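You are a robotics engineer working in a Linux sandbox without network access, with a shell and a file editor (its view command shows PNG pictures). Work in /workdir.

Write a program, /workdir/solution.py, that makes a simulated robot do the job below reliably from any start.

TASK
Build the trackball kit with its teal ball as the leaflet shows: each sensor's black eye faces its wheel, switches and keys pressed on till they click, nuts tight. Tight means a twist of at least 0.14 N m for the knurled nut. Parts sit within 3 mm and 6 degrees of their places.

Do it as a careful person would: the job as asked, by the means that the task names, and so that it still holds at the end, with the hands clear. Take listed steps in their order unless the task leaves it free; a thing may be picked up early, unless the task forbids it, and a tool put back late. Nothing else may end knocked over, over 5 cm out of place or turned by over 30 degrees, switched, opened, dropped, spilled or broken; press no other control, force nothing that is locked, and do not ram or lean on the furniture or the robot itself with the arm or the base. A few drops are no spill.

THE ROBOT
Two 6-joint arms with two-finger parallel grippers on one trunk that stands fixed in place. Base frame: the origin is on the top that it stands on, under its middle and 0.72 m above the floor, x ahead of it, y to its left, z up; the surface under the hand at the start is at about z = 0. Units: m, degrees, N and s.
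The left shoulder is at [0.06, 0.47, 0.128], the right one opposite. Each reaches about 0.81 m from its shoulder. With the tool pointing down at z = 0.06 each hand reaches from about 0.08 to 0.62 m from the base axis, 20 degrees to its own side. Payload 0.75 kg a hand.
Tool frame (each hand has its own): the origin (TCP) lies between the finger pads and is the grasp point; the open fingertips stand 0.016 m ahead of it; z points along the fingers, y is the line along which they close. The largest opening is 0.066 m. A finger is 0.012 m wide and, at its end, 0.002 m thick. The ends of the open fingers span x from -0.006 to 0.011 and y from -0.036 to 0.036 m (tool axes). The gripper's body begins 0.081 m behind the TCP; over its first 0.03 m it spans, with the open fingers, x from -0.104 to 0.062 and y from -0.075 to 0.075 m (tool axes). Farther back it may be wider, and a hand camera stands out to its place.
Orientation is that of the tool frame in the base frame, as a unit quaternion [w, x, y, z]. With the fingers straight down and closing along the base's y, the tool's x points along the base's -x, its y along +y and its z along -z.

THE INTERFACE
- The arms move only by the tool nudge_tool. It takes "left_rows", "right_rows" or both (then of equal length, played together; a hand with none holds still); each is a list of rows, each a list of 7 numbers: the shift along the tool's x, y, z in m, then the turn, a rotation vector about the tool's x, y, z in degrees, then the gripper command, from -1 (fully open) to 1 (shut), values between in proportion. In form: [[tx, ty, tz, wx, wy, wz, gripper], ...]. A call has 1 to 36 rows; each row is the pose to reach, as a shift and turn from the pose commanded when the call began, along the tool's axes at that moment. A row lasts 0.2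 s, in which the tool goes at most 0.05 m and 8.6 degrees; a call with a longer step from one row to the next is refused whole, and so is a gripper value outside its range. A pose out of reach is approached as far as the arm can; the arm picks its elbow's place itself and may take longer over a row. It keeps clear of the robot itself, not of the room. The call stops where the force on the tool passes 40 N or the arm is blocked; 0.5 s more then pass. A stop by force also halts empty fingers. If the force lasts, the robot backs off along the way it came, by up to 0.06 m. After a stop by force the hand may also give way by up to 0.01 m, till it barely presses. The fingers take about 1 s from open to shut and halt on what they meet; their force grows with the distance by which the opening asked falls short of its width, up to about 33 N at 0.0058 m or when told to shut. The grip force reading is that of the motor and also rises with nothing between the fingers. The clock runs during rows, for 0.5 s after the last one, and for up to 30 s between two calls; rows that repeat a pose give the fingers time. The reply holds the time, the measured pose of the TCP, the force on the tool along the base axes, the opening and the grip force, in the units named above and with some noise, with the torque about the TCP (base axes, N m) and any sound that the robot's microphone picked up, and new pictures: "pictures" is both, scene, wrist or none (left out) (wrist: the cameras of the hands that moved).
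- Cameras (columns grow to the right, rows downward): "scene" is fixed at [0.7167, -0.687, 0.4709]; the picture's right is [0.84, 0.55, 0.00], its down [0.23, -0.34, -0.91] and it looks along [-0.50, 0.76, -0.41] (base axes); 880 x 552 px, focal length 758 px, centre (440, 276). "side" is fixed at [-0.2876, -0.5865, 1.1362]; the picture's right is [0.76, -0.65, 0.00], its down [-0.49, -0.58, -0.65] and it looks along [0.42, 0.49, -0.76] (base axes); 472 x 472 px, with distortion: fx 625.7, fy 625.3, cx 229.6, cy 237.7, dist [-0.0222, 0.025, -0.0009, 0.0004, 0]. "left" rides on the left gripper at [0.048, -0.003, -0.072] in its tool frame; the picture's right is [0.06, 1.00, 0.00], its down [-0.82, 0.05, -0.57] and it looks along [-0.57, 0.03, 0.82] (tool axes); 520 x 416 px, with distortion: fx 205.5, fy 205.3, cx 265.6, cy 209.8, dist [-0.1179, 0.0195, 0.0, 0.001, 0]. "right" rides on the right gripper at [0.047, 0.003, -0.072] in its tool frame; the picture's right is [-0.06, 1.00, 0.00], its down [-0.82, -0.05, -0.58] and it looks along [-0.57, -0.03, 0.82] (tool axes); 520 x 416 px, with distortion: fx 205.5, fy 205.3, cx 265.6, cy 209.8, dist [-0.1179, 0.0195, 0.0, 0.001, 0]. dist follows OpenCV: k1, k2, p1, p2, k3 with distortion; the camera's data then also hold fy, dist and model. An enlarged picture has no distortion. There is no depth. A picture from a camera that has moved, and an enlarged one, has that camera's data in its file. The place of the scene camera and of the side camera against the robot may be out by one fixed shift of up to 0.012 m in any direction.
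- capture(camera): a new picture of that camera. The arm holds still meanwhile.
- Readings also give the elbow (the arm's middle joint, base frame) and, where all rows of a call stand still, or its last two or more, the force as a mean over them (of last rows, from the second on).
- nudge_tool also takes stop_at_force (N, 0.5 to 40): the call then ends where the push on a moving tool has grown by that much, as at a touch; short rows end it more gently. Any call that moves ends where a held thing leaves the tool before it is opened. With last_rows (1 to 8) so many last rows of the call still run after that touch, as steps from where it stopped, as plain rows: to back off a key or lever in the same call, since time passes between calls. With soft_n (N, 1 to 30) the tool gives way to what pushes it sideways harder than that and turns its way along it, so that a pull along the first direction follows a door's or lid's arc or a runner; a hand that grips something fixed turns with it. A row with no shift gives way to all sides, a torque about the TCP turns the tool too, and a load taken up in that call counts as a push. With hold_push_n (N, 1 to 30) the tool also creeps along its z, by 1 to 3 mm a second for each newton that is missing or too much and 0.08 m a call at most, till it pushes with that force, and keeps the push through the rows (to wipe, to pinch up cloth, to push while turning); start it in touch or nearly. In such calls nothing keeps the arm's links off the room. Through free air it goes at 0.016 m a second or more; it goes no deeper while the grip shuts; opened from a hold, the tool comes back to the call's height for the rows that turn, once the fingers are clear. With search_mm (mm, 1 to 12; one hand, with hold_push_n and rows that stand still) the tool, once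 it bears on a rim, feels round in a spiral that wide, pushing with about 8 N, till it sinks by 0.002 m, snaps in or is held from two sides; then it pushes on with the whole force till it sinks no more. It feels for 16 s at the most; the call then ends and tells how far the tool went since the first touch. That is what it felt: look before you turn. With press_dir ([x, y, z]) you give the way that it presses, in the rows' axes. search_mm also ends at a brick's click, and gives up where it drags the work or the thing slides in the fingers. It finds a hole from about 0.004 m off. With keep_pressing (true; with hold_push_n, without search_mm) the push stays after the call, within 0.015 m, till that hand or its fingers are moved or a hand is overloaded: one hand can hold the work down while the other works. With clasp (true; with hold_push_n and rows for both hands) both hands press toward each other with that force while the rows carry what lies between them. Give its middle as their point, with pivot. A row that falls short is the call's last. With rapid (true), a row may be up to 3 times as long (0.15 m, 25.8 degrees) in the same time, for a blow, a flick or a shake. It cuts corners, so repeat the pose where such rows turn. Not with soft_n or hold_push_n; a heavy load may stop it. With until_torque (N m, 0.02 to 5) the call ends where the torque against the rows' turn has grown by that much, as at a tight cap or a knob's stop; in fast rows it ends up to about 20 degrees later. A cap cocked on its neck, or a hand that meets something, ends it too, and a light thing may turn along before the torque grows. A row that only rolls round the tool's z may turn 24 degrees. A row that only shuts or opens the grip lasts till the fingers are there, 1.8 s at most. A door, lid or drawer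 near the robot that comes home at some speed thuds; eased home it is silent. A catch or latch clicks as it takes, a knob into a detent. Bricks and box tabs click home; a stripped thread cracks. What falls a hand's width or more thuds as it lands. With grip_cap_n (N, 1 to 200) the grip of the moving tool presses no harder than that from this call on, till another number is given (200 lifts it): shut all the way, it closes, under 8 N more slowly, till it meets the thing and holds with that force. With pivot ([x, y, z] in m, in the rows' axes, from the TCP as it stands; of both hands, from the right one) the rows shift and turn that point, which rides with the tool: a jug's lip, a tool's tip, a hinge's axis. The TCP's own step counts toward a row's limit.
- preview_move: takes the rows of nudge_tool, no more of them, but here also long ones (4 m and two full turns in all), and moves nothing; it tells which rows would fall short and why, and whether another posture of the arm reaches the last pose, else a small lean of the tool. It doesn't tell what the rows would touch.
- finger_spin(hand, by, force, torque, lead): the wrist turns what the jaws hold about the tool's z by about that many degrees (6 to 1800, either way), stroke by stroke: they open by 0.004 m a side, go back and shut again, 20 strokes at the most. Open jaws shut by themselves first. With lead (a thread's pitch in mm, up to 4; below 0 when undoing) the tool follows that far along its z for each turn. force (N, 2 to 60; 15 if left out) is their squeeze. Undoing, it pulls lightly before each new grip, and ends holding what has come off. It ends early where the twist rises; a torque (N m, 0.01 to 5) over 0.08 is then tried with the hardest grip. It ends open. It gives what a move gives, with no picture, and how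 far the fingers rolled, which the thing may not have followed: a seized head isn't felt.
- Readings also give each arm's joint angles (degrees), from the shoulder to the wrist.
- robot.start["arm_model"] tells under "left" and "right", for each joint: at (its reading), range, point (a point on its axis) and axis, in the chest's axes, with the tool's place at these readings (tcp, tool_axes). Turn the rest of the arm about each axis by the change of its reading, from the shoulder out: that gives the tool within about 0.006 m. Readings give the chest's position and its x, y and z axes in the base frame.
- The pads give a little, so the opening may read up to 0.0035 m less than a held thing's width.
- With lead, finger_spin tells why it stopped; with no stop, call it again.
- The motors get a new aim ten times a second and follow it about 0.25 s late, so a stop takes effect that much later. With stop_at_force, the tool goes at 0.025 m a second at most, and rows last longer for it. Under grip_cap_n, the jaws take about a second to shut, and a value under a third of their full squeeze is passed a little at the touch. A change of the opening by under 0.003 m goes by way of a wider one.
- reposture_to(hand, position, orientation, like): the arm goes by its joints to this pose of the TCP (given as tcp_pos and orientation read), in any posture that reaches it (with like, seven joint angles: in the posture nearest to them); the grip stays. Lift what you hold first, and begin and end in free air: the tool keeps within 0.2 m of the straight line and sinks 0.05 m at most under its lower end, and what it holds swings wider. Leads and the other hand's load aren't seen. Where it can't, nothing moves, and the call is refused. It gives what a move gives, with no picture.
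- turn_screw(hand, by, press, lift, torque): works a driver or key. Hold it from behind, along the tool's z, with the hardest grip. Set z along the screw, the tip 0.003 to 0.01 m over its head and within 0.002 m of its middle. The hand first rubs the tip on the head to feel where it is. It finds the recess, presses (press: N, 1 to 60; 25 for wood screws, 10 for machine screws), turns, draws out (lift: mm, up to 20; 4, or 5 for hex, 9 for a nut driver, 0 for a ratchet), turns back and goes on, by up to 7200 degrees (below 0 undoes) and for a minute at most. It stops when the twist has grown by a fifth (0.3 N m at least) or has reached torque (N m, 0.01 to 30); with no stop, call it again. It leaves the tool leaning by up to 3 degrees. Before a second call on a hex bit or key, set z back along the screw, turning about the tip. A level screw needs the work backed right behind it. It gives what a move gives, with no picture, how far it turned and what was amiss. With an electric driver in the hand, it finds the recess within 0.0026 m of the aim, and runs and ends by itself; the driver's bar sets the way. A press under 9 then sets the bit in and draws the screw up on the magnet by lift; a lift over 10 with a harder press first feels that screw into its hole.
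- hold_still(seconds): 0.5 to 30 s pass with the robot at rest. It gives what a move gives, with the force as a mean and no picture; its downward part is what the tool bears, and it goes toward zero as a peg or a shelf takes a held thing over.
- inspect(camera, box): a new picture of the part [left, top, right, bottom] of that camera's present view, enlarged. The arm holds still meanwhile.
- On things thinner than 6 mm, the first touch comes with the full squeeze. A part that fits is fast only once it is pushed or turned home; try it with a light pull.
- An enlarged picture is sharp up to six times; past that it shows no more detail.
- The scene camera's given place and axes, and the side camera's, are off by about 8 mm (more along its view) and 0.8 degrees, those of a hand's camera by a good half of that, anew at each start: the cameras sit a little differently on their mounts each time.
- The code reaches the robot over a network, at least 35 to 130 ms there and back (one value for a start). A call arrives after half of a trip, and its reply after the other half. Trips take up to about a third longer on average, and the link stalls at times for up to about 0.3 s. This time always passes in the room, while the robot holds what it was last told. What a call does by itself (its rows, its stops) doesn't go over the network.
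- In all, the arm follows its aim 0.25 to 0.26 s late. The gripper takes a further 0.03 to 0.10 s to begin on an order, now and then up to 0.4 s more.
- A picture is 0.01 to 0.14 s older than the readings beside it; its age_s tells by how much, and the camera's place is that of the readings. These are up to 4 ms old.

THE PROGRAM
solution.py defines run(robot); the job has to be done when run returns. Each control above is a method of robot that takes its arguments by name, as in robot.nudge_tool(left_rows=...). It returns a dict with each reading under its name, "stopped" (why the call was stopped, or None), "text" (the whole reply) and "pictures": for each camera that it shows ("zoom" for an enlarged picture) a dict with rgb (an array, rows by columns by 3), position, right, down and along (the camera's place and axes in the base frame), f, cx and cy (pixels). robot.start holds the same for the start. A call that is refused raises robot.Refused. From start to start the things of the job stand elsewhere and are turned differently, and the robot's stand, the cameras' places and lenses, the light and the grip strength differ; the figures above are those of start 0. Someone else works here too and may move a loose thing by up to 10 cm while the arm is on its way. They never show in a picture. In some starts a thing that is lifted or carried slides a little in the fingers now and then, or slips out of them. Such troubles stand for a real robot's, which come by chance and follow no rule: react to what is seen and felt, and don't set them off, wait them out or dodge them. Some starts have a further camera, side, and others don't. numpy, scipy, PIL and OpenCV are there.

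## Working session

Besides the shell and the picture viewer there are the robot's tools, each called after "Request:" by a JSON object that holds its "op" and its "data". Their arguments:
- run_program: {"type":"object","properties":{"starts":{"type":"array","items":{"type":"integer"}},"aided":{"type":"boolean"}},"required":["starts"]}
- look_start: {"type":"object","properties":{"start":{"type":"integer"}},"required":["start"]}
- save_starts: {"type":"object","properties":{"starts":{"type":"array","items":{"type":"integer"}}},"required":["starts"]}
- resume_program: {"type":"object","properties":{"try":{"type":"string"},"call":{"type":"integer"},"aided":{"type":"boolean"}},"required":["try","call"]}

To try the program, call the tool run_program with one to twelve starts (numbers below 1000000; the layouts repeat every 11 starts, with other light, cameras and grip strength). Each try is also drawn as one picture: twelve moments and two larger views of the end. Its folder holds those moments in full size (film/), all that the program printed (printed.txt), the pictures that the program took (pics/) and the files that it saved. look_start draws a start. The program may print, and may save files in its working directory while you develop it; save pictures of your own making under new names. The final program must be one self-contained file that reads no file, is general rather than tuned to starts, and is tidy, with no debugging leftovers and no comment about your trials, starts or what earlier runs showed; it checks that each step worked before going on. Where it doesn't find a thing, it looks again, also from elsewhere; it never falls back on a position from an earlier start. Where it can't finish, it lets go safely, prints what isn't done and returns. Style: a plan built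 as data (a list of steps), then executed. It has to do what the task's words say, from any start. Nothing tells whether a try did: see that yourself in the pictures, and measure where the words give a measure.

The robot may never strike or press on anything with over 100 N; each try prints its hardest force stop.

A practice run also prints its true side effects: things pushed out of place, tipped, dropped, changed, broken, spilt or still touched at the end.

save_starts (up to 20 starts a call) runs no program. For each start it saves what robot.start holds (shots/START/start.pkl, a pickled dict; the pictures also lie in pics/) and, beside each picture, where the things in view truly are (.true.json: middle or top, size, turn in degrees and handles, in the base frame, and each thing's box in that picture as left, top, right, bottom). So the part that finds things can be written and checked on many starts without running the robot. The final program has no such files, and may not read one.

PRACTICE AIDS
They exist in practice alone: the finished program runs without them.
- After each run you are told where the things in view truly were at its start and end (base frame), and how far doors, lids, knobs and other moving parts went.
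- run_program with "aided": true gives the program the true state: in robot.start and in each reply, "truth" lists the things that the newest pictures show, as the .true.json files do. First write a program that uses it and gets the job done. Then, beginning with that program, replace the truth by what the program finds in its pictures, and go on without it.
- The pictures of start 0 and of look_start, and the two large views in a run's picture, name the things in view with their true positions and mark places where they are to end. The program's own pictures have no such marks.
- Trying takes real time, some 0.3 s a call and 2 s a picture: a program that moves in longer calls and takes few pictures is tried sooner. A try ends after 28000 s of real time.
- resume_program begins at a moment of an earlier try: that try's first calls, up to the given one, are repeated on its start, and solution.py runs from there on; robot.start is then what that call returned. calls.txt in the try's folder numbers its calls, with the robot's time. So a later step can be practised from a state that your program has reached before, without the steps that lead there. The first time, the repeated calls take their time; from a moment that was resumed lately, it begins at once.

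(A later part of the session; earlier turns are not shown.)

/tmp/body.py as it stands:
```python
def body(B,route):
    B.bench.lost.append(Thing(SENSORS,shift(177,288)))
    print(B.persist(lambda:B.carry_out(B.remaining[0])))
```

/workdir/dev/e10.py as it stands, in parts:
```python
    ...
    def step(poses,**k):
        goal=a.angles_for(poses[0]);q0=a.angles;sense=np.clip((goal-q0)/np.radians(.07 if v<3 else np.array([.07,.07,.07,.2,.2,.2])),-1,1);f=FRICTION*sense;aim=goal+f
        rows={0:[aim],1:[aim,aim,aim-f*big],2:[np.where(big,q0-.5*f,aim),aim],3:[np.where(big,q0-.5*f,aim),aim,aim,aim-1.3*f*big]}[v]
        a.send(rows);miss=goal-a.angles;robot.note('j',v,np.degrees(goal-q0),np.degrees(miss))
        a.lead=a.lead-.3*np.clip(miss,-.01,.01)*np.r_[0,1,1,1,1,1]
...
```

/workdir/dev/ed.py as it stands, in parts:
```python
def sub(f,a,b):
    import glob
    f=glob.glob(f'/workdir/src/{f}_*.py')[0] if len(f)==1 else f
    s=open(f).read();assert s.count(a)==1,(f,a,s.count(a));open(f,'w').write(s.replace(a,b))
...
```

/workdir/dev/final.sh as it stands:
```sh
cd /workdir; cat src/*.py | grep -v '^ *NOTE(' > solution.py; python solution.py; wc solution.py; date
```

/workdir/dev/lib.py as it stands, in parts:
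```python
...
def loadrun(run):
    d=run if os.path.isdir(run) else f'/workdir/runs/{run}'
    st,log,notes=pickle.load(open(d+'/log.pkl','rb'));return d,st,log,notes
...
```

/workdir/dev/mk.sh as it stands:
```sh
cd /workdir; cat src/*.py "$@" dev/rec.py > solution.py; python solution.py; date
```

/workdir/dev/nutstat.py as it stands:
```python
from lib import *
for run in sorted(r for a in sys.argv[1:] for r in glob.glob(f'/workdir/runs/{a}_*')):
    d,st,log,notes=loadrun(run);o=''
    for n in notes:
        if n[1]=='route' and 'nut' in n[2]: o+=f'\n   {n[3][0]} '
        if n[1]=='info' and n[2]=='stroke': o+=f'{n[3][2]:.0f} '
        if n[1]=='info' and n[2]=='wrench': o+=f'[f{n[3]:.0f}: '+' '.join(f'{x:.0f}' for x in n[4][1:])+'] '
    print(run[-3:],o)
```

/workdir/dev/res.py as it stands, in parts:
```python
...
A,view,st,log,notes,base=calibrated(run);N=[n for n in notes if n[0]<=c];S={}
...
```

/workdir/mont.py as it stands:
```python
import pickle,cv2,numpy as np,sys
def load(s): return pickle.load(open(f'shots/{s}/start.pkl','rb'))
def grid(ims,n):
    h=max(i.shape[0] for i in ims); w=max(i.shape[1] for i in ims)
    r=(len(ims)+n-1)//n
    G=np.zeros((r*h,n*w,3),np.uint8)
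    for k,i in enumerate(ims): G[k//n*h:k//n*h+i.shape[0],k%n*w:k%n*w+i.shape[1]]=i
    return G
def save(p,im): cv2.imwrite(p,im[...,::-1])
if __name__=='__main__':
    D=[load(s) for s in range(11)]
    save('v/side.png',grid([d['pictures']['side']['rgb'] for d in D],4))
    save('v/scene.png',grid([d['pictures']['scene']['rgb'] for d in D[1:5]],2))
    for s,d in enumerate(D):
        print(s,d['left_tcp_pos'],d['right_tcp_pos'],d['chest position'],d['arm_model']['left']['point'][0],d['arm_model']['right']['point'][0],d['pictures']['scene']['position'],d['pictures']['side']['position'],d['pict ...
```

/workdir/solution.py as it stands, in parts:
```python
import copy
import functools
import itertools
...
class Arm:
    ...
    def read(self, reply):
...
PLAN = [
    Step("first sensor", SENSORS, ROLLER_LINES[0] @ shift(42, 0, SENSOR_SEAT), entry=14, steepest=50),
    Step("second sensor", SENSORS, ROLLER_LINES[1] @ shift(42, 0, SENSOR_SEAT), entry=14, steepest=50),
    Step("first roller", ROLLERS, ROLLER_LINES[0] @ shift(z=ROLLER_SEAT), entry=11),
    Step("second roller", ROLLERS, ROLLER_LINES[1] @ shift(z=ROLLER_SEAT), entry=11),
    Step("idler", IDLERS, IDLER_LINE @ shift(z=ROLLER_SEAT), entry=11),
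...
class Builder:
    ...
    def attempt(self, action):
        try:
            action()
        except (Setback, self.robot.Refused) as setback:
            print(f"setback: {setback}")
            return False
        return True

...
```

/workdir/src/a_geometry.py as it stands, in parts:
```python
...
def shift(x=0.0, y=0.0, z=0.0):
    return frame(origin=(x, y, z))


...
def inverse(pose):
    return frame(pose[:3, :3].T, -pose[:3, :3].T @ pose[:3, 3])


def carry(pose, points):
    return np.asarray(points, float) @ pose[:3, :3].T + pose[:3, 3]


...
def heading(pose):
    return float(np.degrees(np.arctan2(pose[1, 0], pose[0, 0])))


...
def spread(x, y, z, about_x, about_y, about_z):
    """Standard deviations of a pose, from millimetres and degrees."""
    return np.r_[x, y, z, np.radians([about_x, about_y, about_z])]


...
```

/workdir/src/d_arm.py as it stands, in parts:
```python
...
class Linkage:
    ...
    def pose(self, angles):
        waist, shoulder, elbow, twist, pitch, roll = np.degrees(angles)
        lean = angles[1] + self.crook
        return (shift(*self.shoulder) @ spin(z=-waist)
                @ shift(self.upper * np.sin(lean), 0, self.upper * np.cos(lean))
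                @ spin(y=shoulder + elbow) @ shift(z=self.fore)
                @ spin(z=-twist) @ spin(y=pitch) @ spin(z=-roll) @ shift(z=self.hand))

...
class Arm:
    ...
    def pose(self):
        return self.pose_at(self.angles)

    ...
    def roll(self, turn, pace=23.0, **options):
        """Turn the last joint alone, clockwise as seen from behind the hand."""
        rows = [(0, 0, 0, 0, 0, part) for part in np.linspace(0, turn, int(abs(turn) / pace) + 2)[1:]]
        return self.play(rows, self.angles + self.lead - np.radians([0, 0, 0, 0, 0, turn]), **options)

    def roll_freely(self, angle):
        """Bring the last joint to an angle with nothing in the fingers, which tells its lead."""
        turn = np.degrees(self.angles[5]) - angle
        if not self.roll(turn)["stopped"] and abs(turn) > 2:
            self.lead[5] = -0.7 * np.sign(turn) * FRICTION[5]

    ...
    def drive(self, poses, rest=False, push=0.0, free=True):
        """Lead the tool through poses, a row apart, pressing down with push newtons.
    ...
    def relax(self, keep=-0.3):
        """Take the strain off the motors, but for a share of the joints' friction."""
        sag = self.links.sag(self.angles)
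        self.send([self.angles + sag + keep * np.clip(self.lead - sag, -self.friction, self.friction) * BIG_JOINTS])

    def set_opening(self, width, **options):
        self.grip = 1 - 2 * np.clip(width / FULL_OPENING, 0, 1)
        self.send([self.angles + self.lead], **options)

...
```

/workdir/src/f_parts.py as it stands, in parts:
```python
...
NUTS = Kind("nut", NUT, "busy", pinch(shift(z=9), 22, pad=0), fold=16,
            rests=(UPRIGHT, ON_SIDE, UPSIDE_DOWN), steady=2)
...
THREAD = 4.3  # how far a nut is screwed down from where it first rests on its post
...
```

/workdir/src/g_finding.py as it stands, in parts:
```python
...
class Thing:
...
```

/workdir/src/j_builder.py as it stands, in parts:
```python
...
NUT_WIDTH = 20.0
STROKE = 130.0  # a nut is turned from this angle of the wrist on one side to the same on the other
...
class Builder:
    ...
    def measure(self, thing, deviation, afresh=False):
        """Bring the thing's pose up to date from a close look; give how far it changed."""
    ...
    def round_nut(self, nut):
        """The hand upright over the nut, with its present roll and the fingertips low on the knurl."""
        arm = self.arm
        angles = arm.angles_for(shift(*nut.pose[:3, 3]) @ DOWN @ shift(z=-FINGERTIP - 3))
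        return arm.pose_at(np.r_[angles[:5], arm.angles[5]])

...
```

```bash
cd /workdir/dev; cp ../solution.py ../old/final_034.py; python3 nutstat.py 034; python3 - <<'E'
from lib import *
d,st,log,notes=loadrun('034_start292')
for n in notes:
    if n[1]=='info' and n[2] in('stroke','to','wrench'): print(n[0],*[np.round(x,1) if not isinstance(x,str) else x for x in n[2:]])
E
```

```text
286 
   l 
   l 22 20 19 18 18 19 20 20 19 [f12: 13 19 18 23 34] 
   l 17 19 17 23 20 21 20 17 22 [f11: 12 17 19 19 22 26 18 26 24 23 21] 19 [f11: 24 37] 
287 
   l 19 19 19 18 20 19 19 21 19 [f8: 13 13 19 27] 
   l 
   r 18 16 19 20 18 19 20 17 20 [f8: 12 18 17 20 18 23 27] 
288 
   l 16 19 20 19 20 20 19 17 17 [f10: 20 23 21 22 20 23 21] 19 [f10: 26 24 24 20 19 24] 
   l 
   r 19 20 20 19 19 18 19 19 18 [f13: 4 13 22 21 24 24 19 26 17] 17 [f13: 16 23 24 17 20 15 11] 
289 
   l 18 19 20 18 19 20 19 20 20 [f9: 14 20 19 22 21 25 29] 
   r 20 18 19 19 19 19 20 19 18 [f12: 10 17 20 28] 
290 
   l 18 20 20 19 19 18 19 20 18 [f10: 18 19 18 18 13 16 16] 17 [f10: 14 15 17 19 2 24] 
   l 18 20 20 19 19 18 20 19 17 [f11: 13 15 17 13 16 12 15 2] 17 [f11: ] 18 [f11: 14 12 6 5 2 2 -3 -6 -9 3 8] 17 [f11: 7 6 5 6 7 7 5 9 10 6 9] 18 [f11: 18 19 9 7 19] 19 [f11: 21 22 19 14 10] 19 [f11: 23 22 17 11 15 12 10 7 6 8 8] 
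291 
   l 16 18 18 19 19 18 20 20 20 [f11: 17 32] 
   l 
   r 19 20 18 19 20 18 19 19 19 [f10: 14 18 20 20 23 25 26 24 26] 18 [f10: 17 20 15 6 2 3 -4 9 22 25 32] 
292 
   l 16 18 20 21 20 16 19 19 19 [f10: 18 14 16 19 12 9 12] 18 [f10: -3] 18 [f10: 18 21 16 17 10 21] 16 [f10: 22 16 15 13 13 10 6 3] 
   l 17 18 19 18 19 19 19 19 21 [f10: 9 12 17 13 12 9 11 -5] 19 [f10: 10 14 17 13 8 4 15] 19 [f10: 14 13 9 14 9 14] 19 [f10: 18 18 11 17 11 13] 18 [f10: 15 16 13 16 15] 18 [f10: 17 18 18 12 12 16] 20 [f10: 19 15 10 16 15 12 11] 16 [f10: 29] 
293 
   l 19 19 18 18 18 18 18 20 21 [f11: 14 17 17 21 20 31] 
   l 
   r 15 18 18 19 21 18 18 20 18 [f9: 9 15 20 23 20 27] 
294 
   l 19 20 19 19 18 18 19 20 18 [f9: 19 20 20 24 26 37] 
   l 
   r 19 19 19 17 19 19 19 20 19 [f11: 2 18 17 8 12 12 5 5 -11 -5 4] 19 [f11: 1 11 23 26 31] 
295 
   l 15 21 21 18 16 22 17 18 21 [f8: 10 16 15 14 21 16 24 25 20 7] 16 [f8: 10 13 16 11 10 16 17 11 11 15 9] 20 [f8: ] 16 [f8: 24 24 18 18 13 6 6 4 3 -4] 
   l 
   l 18 21 19 17 18 19 19 18 19 [f10: 21 17 20 19 26 23 20 23 23] 16 [f10: 24 24 20 14 16] 
296 
   l 20 18 16 20 19 19 18 19 19 [f13: 13 19 28] 
   r 
   r 18 20 20 18 18 19 19 19 19 [f11: 22 19 23 25 22 18 23 17 16 10 6] 17 [f11: 4 8 4 5 8 4 6 10 12 6 11] 18 [f11: 27] 
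777 stroke [-1.3  0.2 16.2] w 19.6
779 to -129.0 [-0.9 -0.1 16. ] w 19.6
786 stroke [ 0.7  0.3 18.4] w 20.7
788 to -129.6 [ 0.   0.4 17.9] w 20.5
795 stroke [ 0.3  0.2 19.9] w 21.1
797 to -129.6 [ 0.2 -0.  19.5] w 21.1
804 stroke [-2.3 -0.3 21.2] w 19.7
806 to -129.2 [-2.2 -0.2 20.5] w 19.5
813 stroke [-0.9  0.1 20. ] w 19.6
815 to -128.6 [-1.3  0.4 19.4] w 19.3
822 stroke [ 0.1  0.2 16.1] w 20.8
824 to -128.8 [ 0.1  0.1 15.5] w 20.7
831 stroke [ 0.1  0.1 18.6] w 20.9
833 to -128.7 [ 0.1  0.2 18. ] w 20.9
840 stroke [ 0.1  0.2 18.9] w 19.4
842 to -129.7 [-0.2  0.2 18.3] w 19.4
849 stroke [ 0.2  0.2 19.2] w 20.5
851 to 0.5 [ 0.2  0.1 18.9] w 20.2
858 wrench 10.5 [ 0.  18.5 13.5 15.5 18.5 12.5  9.5 12.4] w 21.2 [-0.1  2.1 -0.1]
865 stroke [ 0.8 -0.1 17.7] w 19.8
867 to 80.9 [-8.4 -0.3 17.6] w 18.2
868 wrench 10.5 [ 0.  -2.5] w 17.8 [-0.4  0.2  0. ]
875 stroke [ 0.2  0.1 17.6] w 19.5
877 to 125.5 [-2.3  0.5 17.6] w 19.7
883 wrench 10.5 [ 0.  17.5 20.6 15.6 16.6 10.3 21.3] w 19.5 [-2.3 -0.6  0.3]
890 stroke [ 2.3  0.  16.3] w 19.8
892 to 124.0 [ 3.5 -0.1 16.2] w 20.1
900 wrench 10.5 [ 0.  22.5 16.5 15.4 13.4 12.5 10.4  5.5  2.5] w 21.0 [ 2.2 -0.3  0.1]
1001 stroke [ 1.  -0.2 16.6] w 20.7
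1003 to -129.2 [ 1.2  0.8 15.8] w 20.7
1010 stroke [ 1.3  0.  17.5] w 19.6
1012 to -129.4 [ 1.2  0.6 17. ] w 19.6
1019 stroke [-1.4  0.2 19. ] w 19.4
1021 to -129.4 [-1.1  0.2 18.7] w 19.3
1028 stroke [ 1.  -0.2 18.5] w 21.0
1030 to -129.0 [ 0.8  0.9 17.9] w 21.0
1037 stroke [-0.1 -0.3 19. ] w 20.9
1039 to -129.5 [-0.3  1.  18.4] w 20.9
1046 stroke [ 0.8  0.2 19.1] w 20.5
1048 to -129.2 [ 0.7  0.7 18.7] w 19.6
1055 stroke [ 0.4  0.1 18.9] w 20.6
1057 to -129.4 [-0.3  0.  18.3] w 19.7
1064 stroke [-0.4  0.2 18.7] w 20.8
1066 to -129.2 [-0.6  0.1 18.2] w 20.8
1073 stroke [-0.4  0.2 21. ] w 21.1
1075 to -53.8 [-1.1 -0.1 20.6] w 19.6
1083 wrench 9.7 [ 0.   9.3 12.3 17.4 13.4 12.3  9.3 11.3 -4.7] w 20.3 [2.1 1.9 0.2]
1090 stroke [-0.   0.2 19. ] w 20.1
1092 to 118.1 [-1.5  0.1 19. ] w 19.6
1099 wrench 9.7 [ 0.  10.2 14.2 17.2 13.3  8.2  4.3 15.3] w 20.2 [-2.  -1.3 -0.1]
1106 stroke [ 0.5  0.  19.2] w 20.5
1108 to 115.1 [-1.6  0.  18.9] w 19.9
1114 wrench 9.7 [ 0.  14.2 13.2  9.1 14.4  9.3 14.2] w 20.1 [-2.1 -1.4  0.4]
1121 stroke [ 0.7  0.3 18.9] w 20.6
1123 to 113.7 [-0.3  0.2 18.9] w 19.8
1129 wrench 9.7 [ 0.  18.2 18.3 11.2 17.3 11.2 13.3] w 20.4 [-1.7 -1.1  0.2]
1136 stroke [-0.6  0.3 18.4] w 20.6
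1138 to 110.9 [-1.8  0.2 18.4] w 19.8
1143 wrench 9.7 [ 0.  15.2 16.4 13.1 16.3 15.3] w 19.9 [-1.6 -1.4  0.2]
1150 stroke [ 0.8  0.3 18.4] w 20.9
1152 to 110.1 [-0.4  0.2 18.2] w 19.8
1158 wrench 9.7 [ 0.  17.3 18.2 18.3 12.1 12.2 16.3] w 20.8 [-1.6 -1.5  0.2]
1165 stroke [ 0.5  0.3 19.5] w 21.1
1167 to 110.1 [-0.7  0.1 19.4] w 19.6
1174 wrench 9.7 [ 0.  19.3 15.2 10.2 16.3 15.2 12.3 11.3] w 20.3 [-2.2 -1.4  0.1]
1181 stroke [-0.4 -0.1 16.2] w 21.2
1183 to 108.6 [-0.3  0.1 16.3] w 19.8
1184 wrench 9.7 [ 0.  29.3] w 19.8 [-0.1 -0.1 -0. ]
```

```bash
cd /workdir/dev; cat res.py; ls -lt *.py | head -20; cat r2.py | head -60
```

```text
from lib import *
# res.py RUN CALL body.py : solution.py that restores the state at that call and runs body(B)
run,c=sys.argv[1],int(sys.argv[2])
A,view,st,log,notes,base=calibrated(run);N=[n for n in notes if n[0]<=c];S={}
for h,a in A.items():
    a.read(st);L=a.links;cmd=L.pose(a.angles+L.sag(a.angles));g=-1
    for l in log[:c]:
        if l[0]!='nudge_tool': continue
        a.read(l[2]);r=l[1].get(h+'_rows');last=l[2]
        if r: cmd=cmd@frame(rotation(np.radians(r[-1][3:6])),np.array(r[-1][:3])*1e3);g=r[-1][6]
        if l[2].get('stopped'): cmd=L.pose(a.angles+L.sag(a.angles))
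    S[h]=dict(offsets=a.offsets,stand=a.stand,mount=a.mount,table_tone=a.table_tone,lead=L.solve(cmd)-a.angles,grip=g)
S['start']={k:v for k,v in st.items() if k!='text'};S['last']={k:v for k,v in last.items() if k not in('text','pictures')};S['base']=base
S['loose']=[n for n in N if n[1]=='loose'][-1][2];S['route']=[n for n in N if n[1]=='route'][-1]
S['load']=[n for n in N if n[1]=='load'][-1:];S['kit']=[n[3] for n in N if n[1]=='kit'][-1:]
open('/tmp/res_part.py','w').write(f'''
import pickle
S=pickle.loads({pickle.dumps(S)!r})
def run(robot):
    robot.start=S['start']
    for p in robot.start['pictures'].values(): p['rgb']=np.zeros((416,520,3),np.uint8)
    B=Builder(robot)
    for a in B.arms: a.read(S['last']);a.__dict__.update(S[a.side])
    NOTE('calib',0,S['base'],[(a.offsets,a.stand,a.mount,a.table_tone) for a in B.arms]);robot.start={{**robot.start,**S['last']}}
    B.bench.base=levelled((S['kit'] or [S['base']])[0]);K={{k.name:k for k in [s.kind for s in PLAN]+[RACKS]}}
    B.bench.loose=[Thing(K[k],p,l) for k,l,p in S['loose']];r=S['route']
    while B.remaining[0].name!=r[2]:
        s=B.remaining.pop(0);B.bench.kit+=s.kind.shape.at(s.seat)
    B.bench.loose=[t for t in B.bench.loose if t.kind is RACKS or t.kind in [s.kind for s in B.remaining[1:]]]
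    B.arm=B.arms[r[3]=='right'];route=Route(B.arm,r[8],r[5],r[6],r[9],r[7],r[4])
    body(B,route)
'''+open(sys.argv[3]).read())
os.system('sh mk.sh /tmp/res_part.py')
-rw-r--r-- 1 agent agent  1027 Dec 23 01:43 fr.py
-rw-r--r-- 1 agent agent   845 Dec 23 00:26 pvw.py
-rw-r--r-- 1 agent agent   788 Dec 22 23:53 sr.py
-rw-r--r-- 1 agent agent   315 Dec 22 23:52 st.py
-rw-r--r-- 1 agent agent  1634 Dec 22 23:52 pl.py
-rw-r--r-- 1 agent agent  2708 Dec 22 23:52 smoke.py
-rw-r--r-- 1 agent agent  4996 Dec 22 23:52 lib.py
-rw-r--r-- 1 agent agent  1071 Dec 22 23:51 ins.py
-rw-r--r-- 1 agent agent  1356 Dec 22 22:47 rp.py
-rw-r--r-- 1 agent agent   424 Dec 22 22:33 nutstat.py
-rw-r--r-- 1 agent agent   660 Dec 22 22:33 sl.py
-rw-r--r-- 1 agent agent   466 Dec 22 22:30 pk.py
-rw-r--r-- 1 agent agent   798 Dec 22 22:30 pb.py
-rw-r--r-- 1 agent agent  1844 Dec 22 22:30 pa.py
-rw-r--r-- 1 agent agent   733 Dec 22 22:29 rg.py
-rw-r--r-- 1 agent agent   471 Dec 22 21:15 rk.py
-rw-r--r-- 1 agent agent  1053 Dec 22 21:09 t8.py
-rw-r--r-- 1 agent agent   891 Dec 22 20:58 b1.py
-rw-r--r-- 1 agent agent  2048 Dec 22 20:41 res.py
-rw-r--r-- 1 agent agent   688 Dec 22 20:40 fl.py
from lib import *
np.set_printoptions(precision=1)
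for run in sorted(glob.glob(f'/workdir/runs/{sys.argv[1]}_*')):
    d,st,log,notes=loadrun(run);cur='';line=''
    for i,n in enumerate(notes):
        if n[1]=='route':
            if line: print(line)
            cur=n[2];r=n;line=''
        if not('key' in cur or 'switch' in cur and 'board' not in cur): continue
        if n[1]=='info' and n[2]=='left': line+=f'{run[-3:]} {cur[:8]:8s} {r[3][0]} left {n[3]:.1f} {"S" if "snap" in n[4] else ""} '
        if n[1]=='press':
            h=log[n[0]-1][2].get('heard') or ''
            line+=f'| {n[2]}: {n[3][2,3]:.1f} F{log[n[0]-1][2][r[3]+"_force"][2]:.0f} {"SNAP" if "snap" in h else ""}{"POP" if "pop" in h else ""}'
            if notes[i+1][1]!='press':
                line+=' then '+str([(j-n[0],log[j][2].get('heard')[:20]) for j in range(n[0],min(n[0]+5,len(log))) if log[j][2].get('heard')])
        if n[1]=='seated': line+=f' seated z{n[3][2]:.1f}'
    if line: print(line)
```

```bash
cd /workdir/dev; cat > b2.py <<'E'
def body(B,route):
    arm=B.arm;step=B.remaining[0]
    nut=Thing(NUTS,B.bench.base@shift(z=-THREAD)@step.seat)
    nut.pose[:2,3]=carry(arm.pose,[0,0,19])[:2]
    def angle():
        B.measure(nut,spread(2,2,1.5,0.5,0.5,5))
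        return round(heading(nut.pose)%22.5,1)
    def trial(dx,lim,pace=1.0,turn=24,push=2):
        a0=angle()
        for _ in range(2): arm.drive([B.round_nut(nut)@shift(-dx)],rest=True)
        arm.set_opening(0);p=carry(inverse(arm.pose),nut.pose[:3,3]).round(1);w=arm.width;g=arm.reply[arm.side+'_gripper_force']
        if push: arm.drive([arm.pose],push=push,free=False)
        q=arm.angles[5];P=arm.pose
        r=arm.roll(turn,pace=pace,until_torque=lim);st=r['stopped']
        tq=-np.dot(r[arm.side+'_ft_torque'],arm.pose[:3,2]);turned=np.degrees(q-arm.angles[5]);mv=carry(inverse(P),arm.pose[:3,3]).round(1)
        arm.relax();arm.set_opening(NUT_WIDTH+14);arm.drive([B.round_nut(nut)],rest=True);arm.roll_freely(STROKE)
        print(f'dx{dx} lim{lim} a{a0} at{p} w{w:.1f} g{g} turned {turned:.0f} tq {tq:.2f} mv{mv}', st)
    for lim in (0.1,0.12,0.14,0.14,0.16,0.16): trial(0,lim)
    for lim in (0.16,0.19,0.22):
        for dx in (0,2,3.5,5,-2): trial(dx,lim)
    print(angle())
    for _ in range(2): arm.drive([B.round_nut(nut)],rest=True)
    r=B.robot.finger_spin(hand=arm.side,by=40,force=60,torque=0.18);print(r['text'])
E
python3 res.py 034_start292 1188 b2.py; sed -n 1184,1191p ../runs/034_start292/calls.txt | cut -c1-200
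```

```text
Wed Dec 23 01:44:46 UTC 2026
1184 1490.3 s nudge_tool
1185 1491.1 s nudge_tool
1186 1492.1 s nudge_tool
1187 1493.2 s nudge_tool
1188 1494.0 s nudge_tool
1189 1496.0 s nudge_tool
1190 1497.3 s nudge_tool
1191 1497.4 s inspect
```

Request:
{"op": "resume_program", "data": {"try": "034_start292", "call": 1188}}

```text
start 292: the program ran to its end; ended at 1909 s after 214 calls; force stops 0; side effects: none; picture: runs/035_start292/film.png
truly, at the start (base frame, m): trackball base middle [0.305, -0.035, 0.036], turned 1.0 degrees; slotted roller middle [0.246, 0.231, 0.032], turned -78.0 degrees; slotted roller middle [0.285, 0.239, 0.032], turned -78.0 degrees; idler roller middle [0.322, 0.257, 0.032], turned -78.0 degrees; wheel sensor middle [0.412, 0.353, 0.015], turned 27.0 degrees; wheel sensor middle [0.138, 0.087, 0.015], turned -47.0 degrees; top plate middle [0.101, 0.263, 0.008], turned -107.0 degrees; thumb wheel ring middle [0.368, 0.445, 0.005], turned 13.0 degrees; resin ball middle [0.293, -0.249, 0.026], turned 14.0 degrees; switch board middle [0.136, -0.22, 0.007], turned -19.0 degrees; wrist rest middle [0.425, -0.296, 0.012], turned 123.0 degrees; knurled nut middle [0.469, 0.192, 0.008], turned 115.0 degrees; knurled nut middle [0.214, 0.351, 0.008], turned -178.0 degrees; key switch middle [0.058, -0.049, 0.011], turned -59.0 degrees; key switch middle [0.344, -0.192, 0.011], turned -74.0 degrees; key cap middle [0.412, 0.196, 0.008], turned -133.0 degrees
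truly, at the end (base frame, m): trackball base middle [0.304, -0.032, 0.036], turned 2.0 degrees; slotted roller middle [0.278, 0.004, 0.035], turned -88.0 degrees; slotted roller middle [0.31, 0.039, 0.035], turned 2.0 degrees; idler roller middle [0.32, -0.002, 0.035], turned -133.0 degrees; wheel sensor middle [0.343, 0.04, 0.031], turned 2.0 degrees; wheel sensor middle [0.279, -0.028, 0.031], turned -88.0 degrees; top plate middle [0.302, 0.014, 0.056], turned 2.0 degrees; thumb wheel ring middle [0.368, 0.445, 0.005], turned 13.0 degrees; resin ball middle [0.293, -0.249, 0.026], turned 14.0 degrees; switch board middle [0.305, -0.061, 0.028], turned 2.0 degrees; wrist rest middle [0.425, -0.296, 0.012], turned 123.0 degrees; knurled nut middle [0.245, 0.013, 0.065], turned -3.0 degrees; knurled nut middle [0.359, 0.017, 0.065], turned 123.0 degrees; key switch middle [0.277, -0.062, 0.034], turned 92.0 degrees; key switch middle [0.333, -0.06, 0.034], turned 2.0 degrees; key cap middle [0.277, -0.062, 0.046], turned -178.0 degrees
1] stopped in row 24 (left hand): the torque grew by the amount asked; the commanded pose is now the measured one
dx5 lim0.16 a0.7 at[ 5.6 -0.3 15.9] w20.6 g22.5 turned 23 tq 0.26 mv[-1.5 -2.7 -0.1] None
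dx-2 lim0.16 a0.9 at[-3.  -0.5 18.8] w20.6 g22.3 turned 1 tq -0.07 mv[ 0.1  0.1 -0. ] stopped in row 3 (left hand): the torque grew by the amount asked; the commanded pose is now the measured one
dx0 lim0.19 a0.3 at[-0.9  0.1 18.4] w21.1 g21.8 turned 23 tq 0.29 mv[ 0.3  0.2 -0.1] None
dx2 lim0.19 a0.5 at[ 2.5  0.1 19.9] w20.7 g21.9 turned 22 tq 0.02 mv[-0.6 -1.  -0.1] stopped in row 24 (left hand): the torque grew by the amount asked; the commanded pose is now the measured one
dx3.5 lim0.19 a0.2 at[ 5.5 -0.  19.2] w21.1 g22.0 turned 23 tq 0.26 mv[-2.9 -3.4  0.1] None
dx5 lim0.19 a0.1 at[ 5.7  0.4 18.3] w21.3 g22.2 turned 23 tq 0.31 mv[-0.6 -2.1  0.3] None
dx-2 lim0.19 a22.4 at[-1.7  0.1 18.2] w21.1 g22.4 turned 24 tq 0.24 mv[ 0.8  1.3 -0.1] None
dx0 lim0.22 a0.0 at[ 1.   0.1 17.7] w20.8 g21.9 turned 22 tq 0.01 mv[-0.4 -0.4  0. ] stopped in row 25 (left hand): the torque grew by the amount asked; the commanded pose is now the measured one
dx2 lim0.22 a22.0 at[ 1.7  0.2 17.4] w21.1 g22.6 turned 23 tq -0.10 mv[-1.9 -1.7 -0.1] stopped in row 25 (left hand): the torque grew by the amount asked; the commanded pose is now the measured one
dx3.5 lim0.22 a21.9 at[ 2.9 -0.1 18. ] w20.9 g21.6 turned 23 tq 0.33 mv[-2.6 -2.4  0.1] None
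dx5 lim0.22 a21.7 at[ 4.4  0.2 19.1] w21.1 g21.8 turned 23 tq 0.33 mv[-2.2 -2.3 -0. ] None
dx-2 lim0.22 a21.8 at[-0.1 -0.2 17.3] w21.0 g21.7 turned 23 tq 0.25 mv[ 0.5  0.2 -0. ] None
21.7
time: 1908.5
left_tcp_pos: [0.3561, 0.0119, 0.1001]
left_orientation: [0.03, 0.219, 0.975, 0.022]
left_force: [-4.1, 3.8, -2.6]
left_ft_torque: [-0.06, -0.13, 0.11]
left_gripper_width: 0.0661
left_gripper_force: 0.1
left_joint angles: [58.7, 41.6, 0.0, 51.0, -4.2, 86.9, 33.5]
left_elbow: [0.1848, 0.2629, 0.3133]
right_tcp_pos: [0.3081, -0.4139, 0.2029]
right_orientation: [0.002, 0.712, 0.702, 0.027]
right_force: [0.2, 0.0, -0.3]
right_ft_torque: [0.01, 0.0, 0.04]
right_gripper_width: 0.0396
right_gripper_force: 0.1
right_joint angles: [11.5, -21.3, 0.0, 116.4, 1.6, 82.3, 102.1]
right_elbow: [0.0054, -0.4807, 0.4277]
chest position: [0.0001, -0.0, 0.128]
chest axes: [[1.0, 0.0, 0.0], [0.0, 1.0, 0.0], [0.0, 0.0, 1.0]]
stopped: the force on the tool changed by as much as was asked; the commanded pose is now the measured one
fingers rolled: 26.0
strokes: 2
```

```bash
cd /workdir/dev; cut -c1-130 ../runs/035_start292/printed.txt | head -23; python3 - <<'E'
from lib import *
d,st,log,notes=loadrun('035_start292')
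print(log[-1][2]['text'][-400:])
for l in log[:24]:
    if l[0]=='nudge_tool': print(len(l[1]['left_rows']),l[2]['left_joint angles'][-1],l[2]['left_ft_torque'],l[2]['left_gripper_width'],l[2]['stopped'])
E
grep -o "knurled nut[^;]*" ../runs/034_start292/*.txt | head
```

```text
dx0 lim0.1 a1.6 at[ 0.2  0.1 16.4] w21.0 g22.2 turned 19 tq -0.06 mv[-1.  -0.5  0.2] stopped in row 22 (left hand): the torque gre
dx0 lim0.12 a1.6 at[ 0.4 -0.1 19.2] w20.8 g22.0 turned 20 tq -0.09 mv[-0.1 -0.1  0.1] stopped in row 22 (left hand): the torque gr
dx0 lim0.14 a1.4 at[-0.8  0.4 19.1] w20.7 g21.5 turned 22 tq -0.02 mv[0.3 0.3 0.1] stopped in row 25 (left hand): the torque grew 
dx0 lim0.14 a1.4 at[ 0.6 -0.2 17.9] w20.7 g21.9 turned 20 tq 0.05 mv[-0.7 -0.7  0.2] stopped in row 23 (left hand): the torque gre
dx0 lim0.16 a1.3 at[-0.3 -0.  19.1] w20.9 g22.0 turned 23 tq -0.01 mv[-0. -0.  0.] stopped in row 25 (left hand): the torque grew 
dx0 lim0.16 a1.4 at[ 1.2 -0.1 17.8] w20.7 g21.6 turned 21 tq 0.01 mv[-0.1 -0.4  0.1] stopped in row 24 (left hand): the torque gre
dx0 lim0.16 a1.2 at[-0.1  0.2 18.5] w20.9 g22.0 turned 21 tq 0.00 mv[-0.6 -0.5  0.2] stopped in row 24 (left hand): the torque gre
dx2 lim0.16 a1.2 at[ 2.2 -0.3 19.6] w21.1 g21.9 turned 21 tq 0.02 mv[-1.2 -1.2  0.3] stopped in row 23 (left hand): the torque gre
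dx3.5 lim0.16 a0.8 at[ 2.9 -0.1 16.7] w20.9 g21.7 turned 21 tq -0.04 mv[-1.2 -1.5 -0.1] stopped in row 24 (left hand): the torque 
dx5 lim0.16 a0.7 at[ 5.6 -0.3 15.9] w20.6 g22.5 turned 23 tq 0.26 mv[-1.5 -2.7 -0.1] None
dx-2 lim0.16 a0.9 at[-3.  -0.5 18.8] w20.6 g22.3 turned 1 tq -0.07 mv[ 0.1  0.1 -0. ] stopped in row 3 (left hand): the torque gre
dx0 lim0.19 a0.3 at[-0.9  0.1 18.4] w21.1 g21.8 turned 23 tq 0.29 mv[ 0.3  0.2 -0.1] None
dx2 lim0.19 a0.5 at[ 2.5  0.1 19.9] w20.7 g21.9 turned 22 tq 0.02 mv[-0.6 -1.  -0.1] stopped in row 24 (left hand): the torque gre
dx3.5 lim0.19 a0.2 at[ 5.5 -0.  19.2] w21.1 g22.0 turned 23 tq 0.26 mv[-2.9 -3.4  0.1] None
dx5 lim0.19 a0.1 at[ 5.7  0.4 18.3] w21.3 g22.2 turned 23 tq 0.31 mv[-0.6 -2.1  0.3] None
dx-2 lim0.19 a22.4 at[-1.7  0.1 18.2] w21.1 g22.4 turned 24 tq 0.24 mv[ 0.8  1.3 -0.1] None
dx0 lim0.22 a0.0 at[ 1.   0.1 17.7] w20.8 g21.9 turned 22 tq 0.01 mv[-0.4 -0.4  0. ] stopped in row 25 (left hand): the torque gre
dx2 lim0.22 a22.0 at[ 1.7  0.2 17.4] w21.1 g22.6 turned 23 tq -0.10 mv[-1.9 -1.7 -0.1] stopped in row 25 (left hand): the torque g
dx3.5 lim0.22 a21.9 at[ 2.9 -0.1 18. ] w20.9 g21.6 turned 23 tq 0.33 mv[-2.6 -2.4  0.1] None
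dx5 lim0.22 a21.7 at[ 4.4  0.2 19.1] w21.1 g21.8 turned 23 tq 0.33 mv[-2.2 -2.3 -0. ] None
dx-2 lim0.22 a21.8 at[-0.1 -0.2 17.3] w21.0 g21.7 turned 23 tq 0.25 mv[ 0.5  0.2 -0. ] None
21.7
time: 1908.5
04]
right_gripper_width: 0.0396
right_gripper_force: 0.1
right_joint angles: [11.5, -21.3, 0.0, 116.4, 1.6, 82.3, 102.1]
right_elbow: [0.0054, -0.4807, 0.4277]
chest position: [0.0001, -0.0, 0.128]
chest axes: [[1.0, 0.0, 0.0], [0.0, 1.0, 0.0], [0.0, 0.0, 1.0]]
stopped: the force on the tool changed by as much as was asked; the commanded pose is now the measured one
fingers rolled: 26.0
strokes: 2
3 129.6 [0.07, 0.11, -0.05] 0.0339 None
3 129.6 [-0.12, -0.01, -0.08] 0.0339 None
1 129.7 [0.06, -0.04, -0.07] 0.021 None
1 129.7 [0.17, -0.02, -0.13] 0.021 None
25 110.5 [0.13, -0.01, -0.06] 0.0197 stopped in row 22 (left hand): the torque grew by the amount asked; the commanded pose is now the measured one
1 110.5 [0.14, 0.02, -0.04] 0.0197 None
1 110.7 [-0.03, -0.06, -0.07] 0.0333 None
3 110.7 [-0.1, -0.01, -0.05] 0.0333 None
1 129.6 [0.03, 0.09, -0.06] 0.0333 None
3 129.8 [0.11, -0.02, 0.07] 0.0333 None
3 129.8 [-0.06, -0.09, 0.03] 0.0333 None
1 129.9 [-0.12, -0.18, -0.13] 0.0208 None
1 129.9 [0.23, 0.06, -0.11] 0.0208 None
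25 110.1 [0.11, -0.01, -0.09] 0.0195 stopped in row 22 (left hand): the torque grew by the amount asked; the commanded pose is now the measured one
1 110.1 [0.12, -0.03, -0.12] 0.0195 None
1 110.3 [-0.02, -0.09, -0.07] 0.0345 None
3 110.5 [-0.06, -0.09, -0.11] 0.0345 None
1 129.5 [0.02, -0.04, -0.07] 0.0345 None
3 129.7 [0.08, 0.05, -0.05] 0.0345 None
3 129.9 [-0.1, -0.07, 0.02] 0.0345 None
1 129.9 [0.08, 0.28, -0.01] 0.0207 None
```

```bash
cd /workdir/dev; cat ed.py; python3 - <<'E'
from ed import *
sub('a','import copy\n','''"""Builds the trackball kit in the order of its leaflet.

Every part has a solid model whose edges are fitted to enlarged pictures from the hand cameras. The arms are first
calibrated on the kit's base and the table is searched for the parts. Each step of PLAN then takes a part, lines it up
over its seat by sight, lowers it in, presses or tightens it, and checks the result; a step that fails is tried anew.

Lengths are in millimetres and poses are 4 x 4 matrices.
"""
import copy
''')
sub('j','except (Setback, self.robot.Refused) as setback:','except (Setback, self.robot.Refused, np.linalg.LinAlgError) as setback:')
E
python3 smoke.py 3; python3 smoke.py 8 0.04; python3 rp.py 028_start258; sh final.sh; python3 - <<'E'
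import ast,re,collections
s=open('/workdir/solution.py').read();t=ast.parse(s)
names=collections.Counter(re.findall(r'[A-Za-z_]\w*',s))
for n in ast.walk(t):
    if isinstance(n,(ast.FunctionDef,ast.ClassDef)) and names[n.name]<2: print('unused def',n.name)
    if isinstance(n,ast.Name) and isinstance(n.ctx,ast.Store) and names[n.id]<2: print('unused',n.id)
    if isinstance(n,ast.Attribute) and isinstance(n.ctx,ast.Store) and names[n.attr]<2: print('unused attr',n.attr)
    if isinstance(n,ast.FunctionDef):
        st={x.id for x in ast.walk(n) if isinstance(x,ast.Name) and isinstance(x.ctx,ast.Store)}|{a.arg for a in n.args.args}
        ld={x.id for x in ast.walk(n) if isinstance(x,ast.Name) and isinstance(x.ctx,ast.Load)}
        if st-ld-{'_','self'}: print(n.name,st-ld-{'_','self'})
print(max(map(len,s.split('\n'))))
E
```

```text
def sub(f,a,b):
    import glob
    f=glob.glob(f'/workdir/src/{f}_*.py')[0] if len(f)==1 else f
    s=open(f).read();assert s.count(a)==1,(f,a,s.count(a));open(f,'w').write(s.replace(a,b))
def cut(f,a,b,new):
    import glob
    f=glob.glob(f'/workdir/src/{f}_*.py')[0] if len(f)==1 else f
    s=open(f).read();assert s.count(a)==1,(f,a,s.count(a));i=s.index(a);j=s.index(b,i+1) if b else len(s);open(f,'w').write(s[:i]+new+s[j:])
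3 820 left 0 ['the sensor is not where it was seen', 'the sensor is not where it was seen', 'the fingers caught a fork beside the', 'the fingers caught a fork beside the', 'the fingers caught a fork beside the', 'the red switch has not clicked home', 'the red switch is not where it was s', 'the red switch has not clicked home', 'the red switch has not clicked home', 'the yellow switch has not clicked ho', 'the yellow key has not clicked home', 'the base is not where it was seen', '']
8 751 left 0 ['the second sensor has turned too far', 'the base is not where it was seen', 'the red switch has not clicked home', 'the red switch has not clicked home', 'the yellow switch is not where it wa', 'the yellow key is not where it was s', 'the base is not where it was seen', 'the top plate is not where it was se', '']
028_start258 calls 1170 of 1170 steps left 0 loose 1
 1871 10842 92597 solution.py
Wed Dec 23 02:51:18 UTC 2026
unused def __add__
120
```

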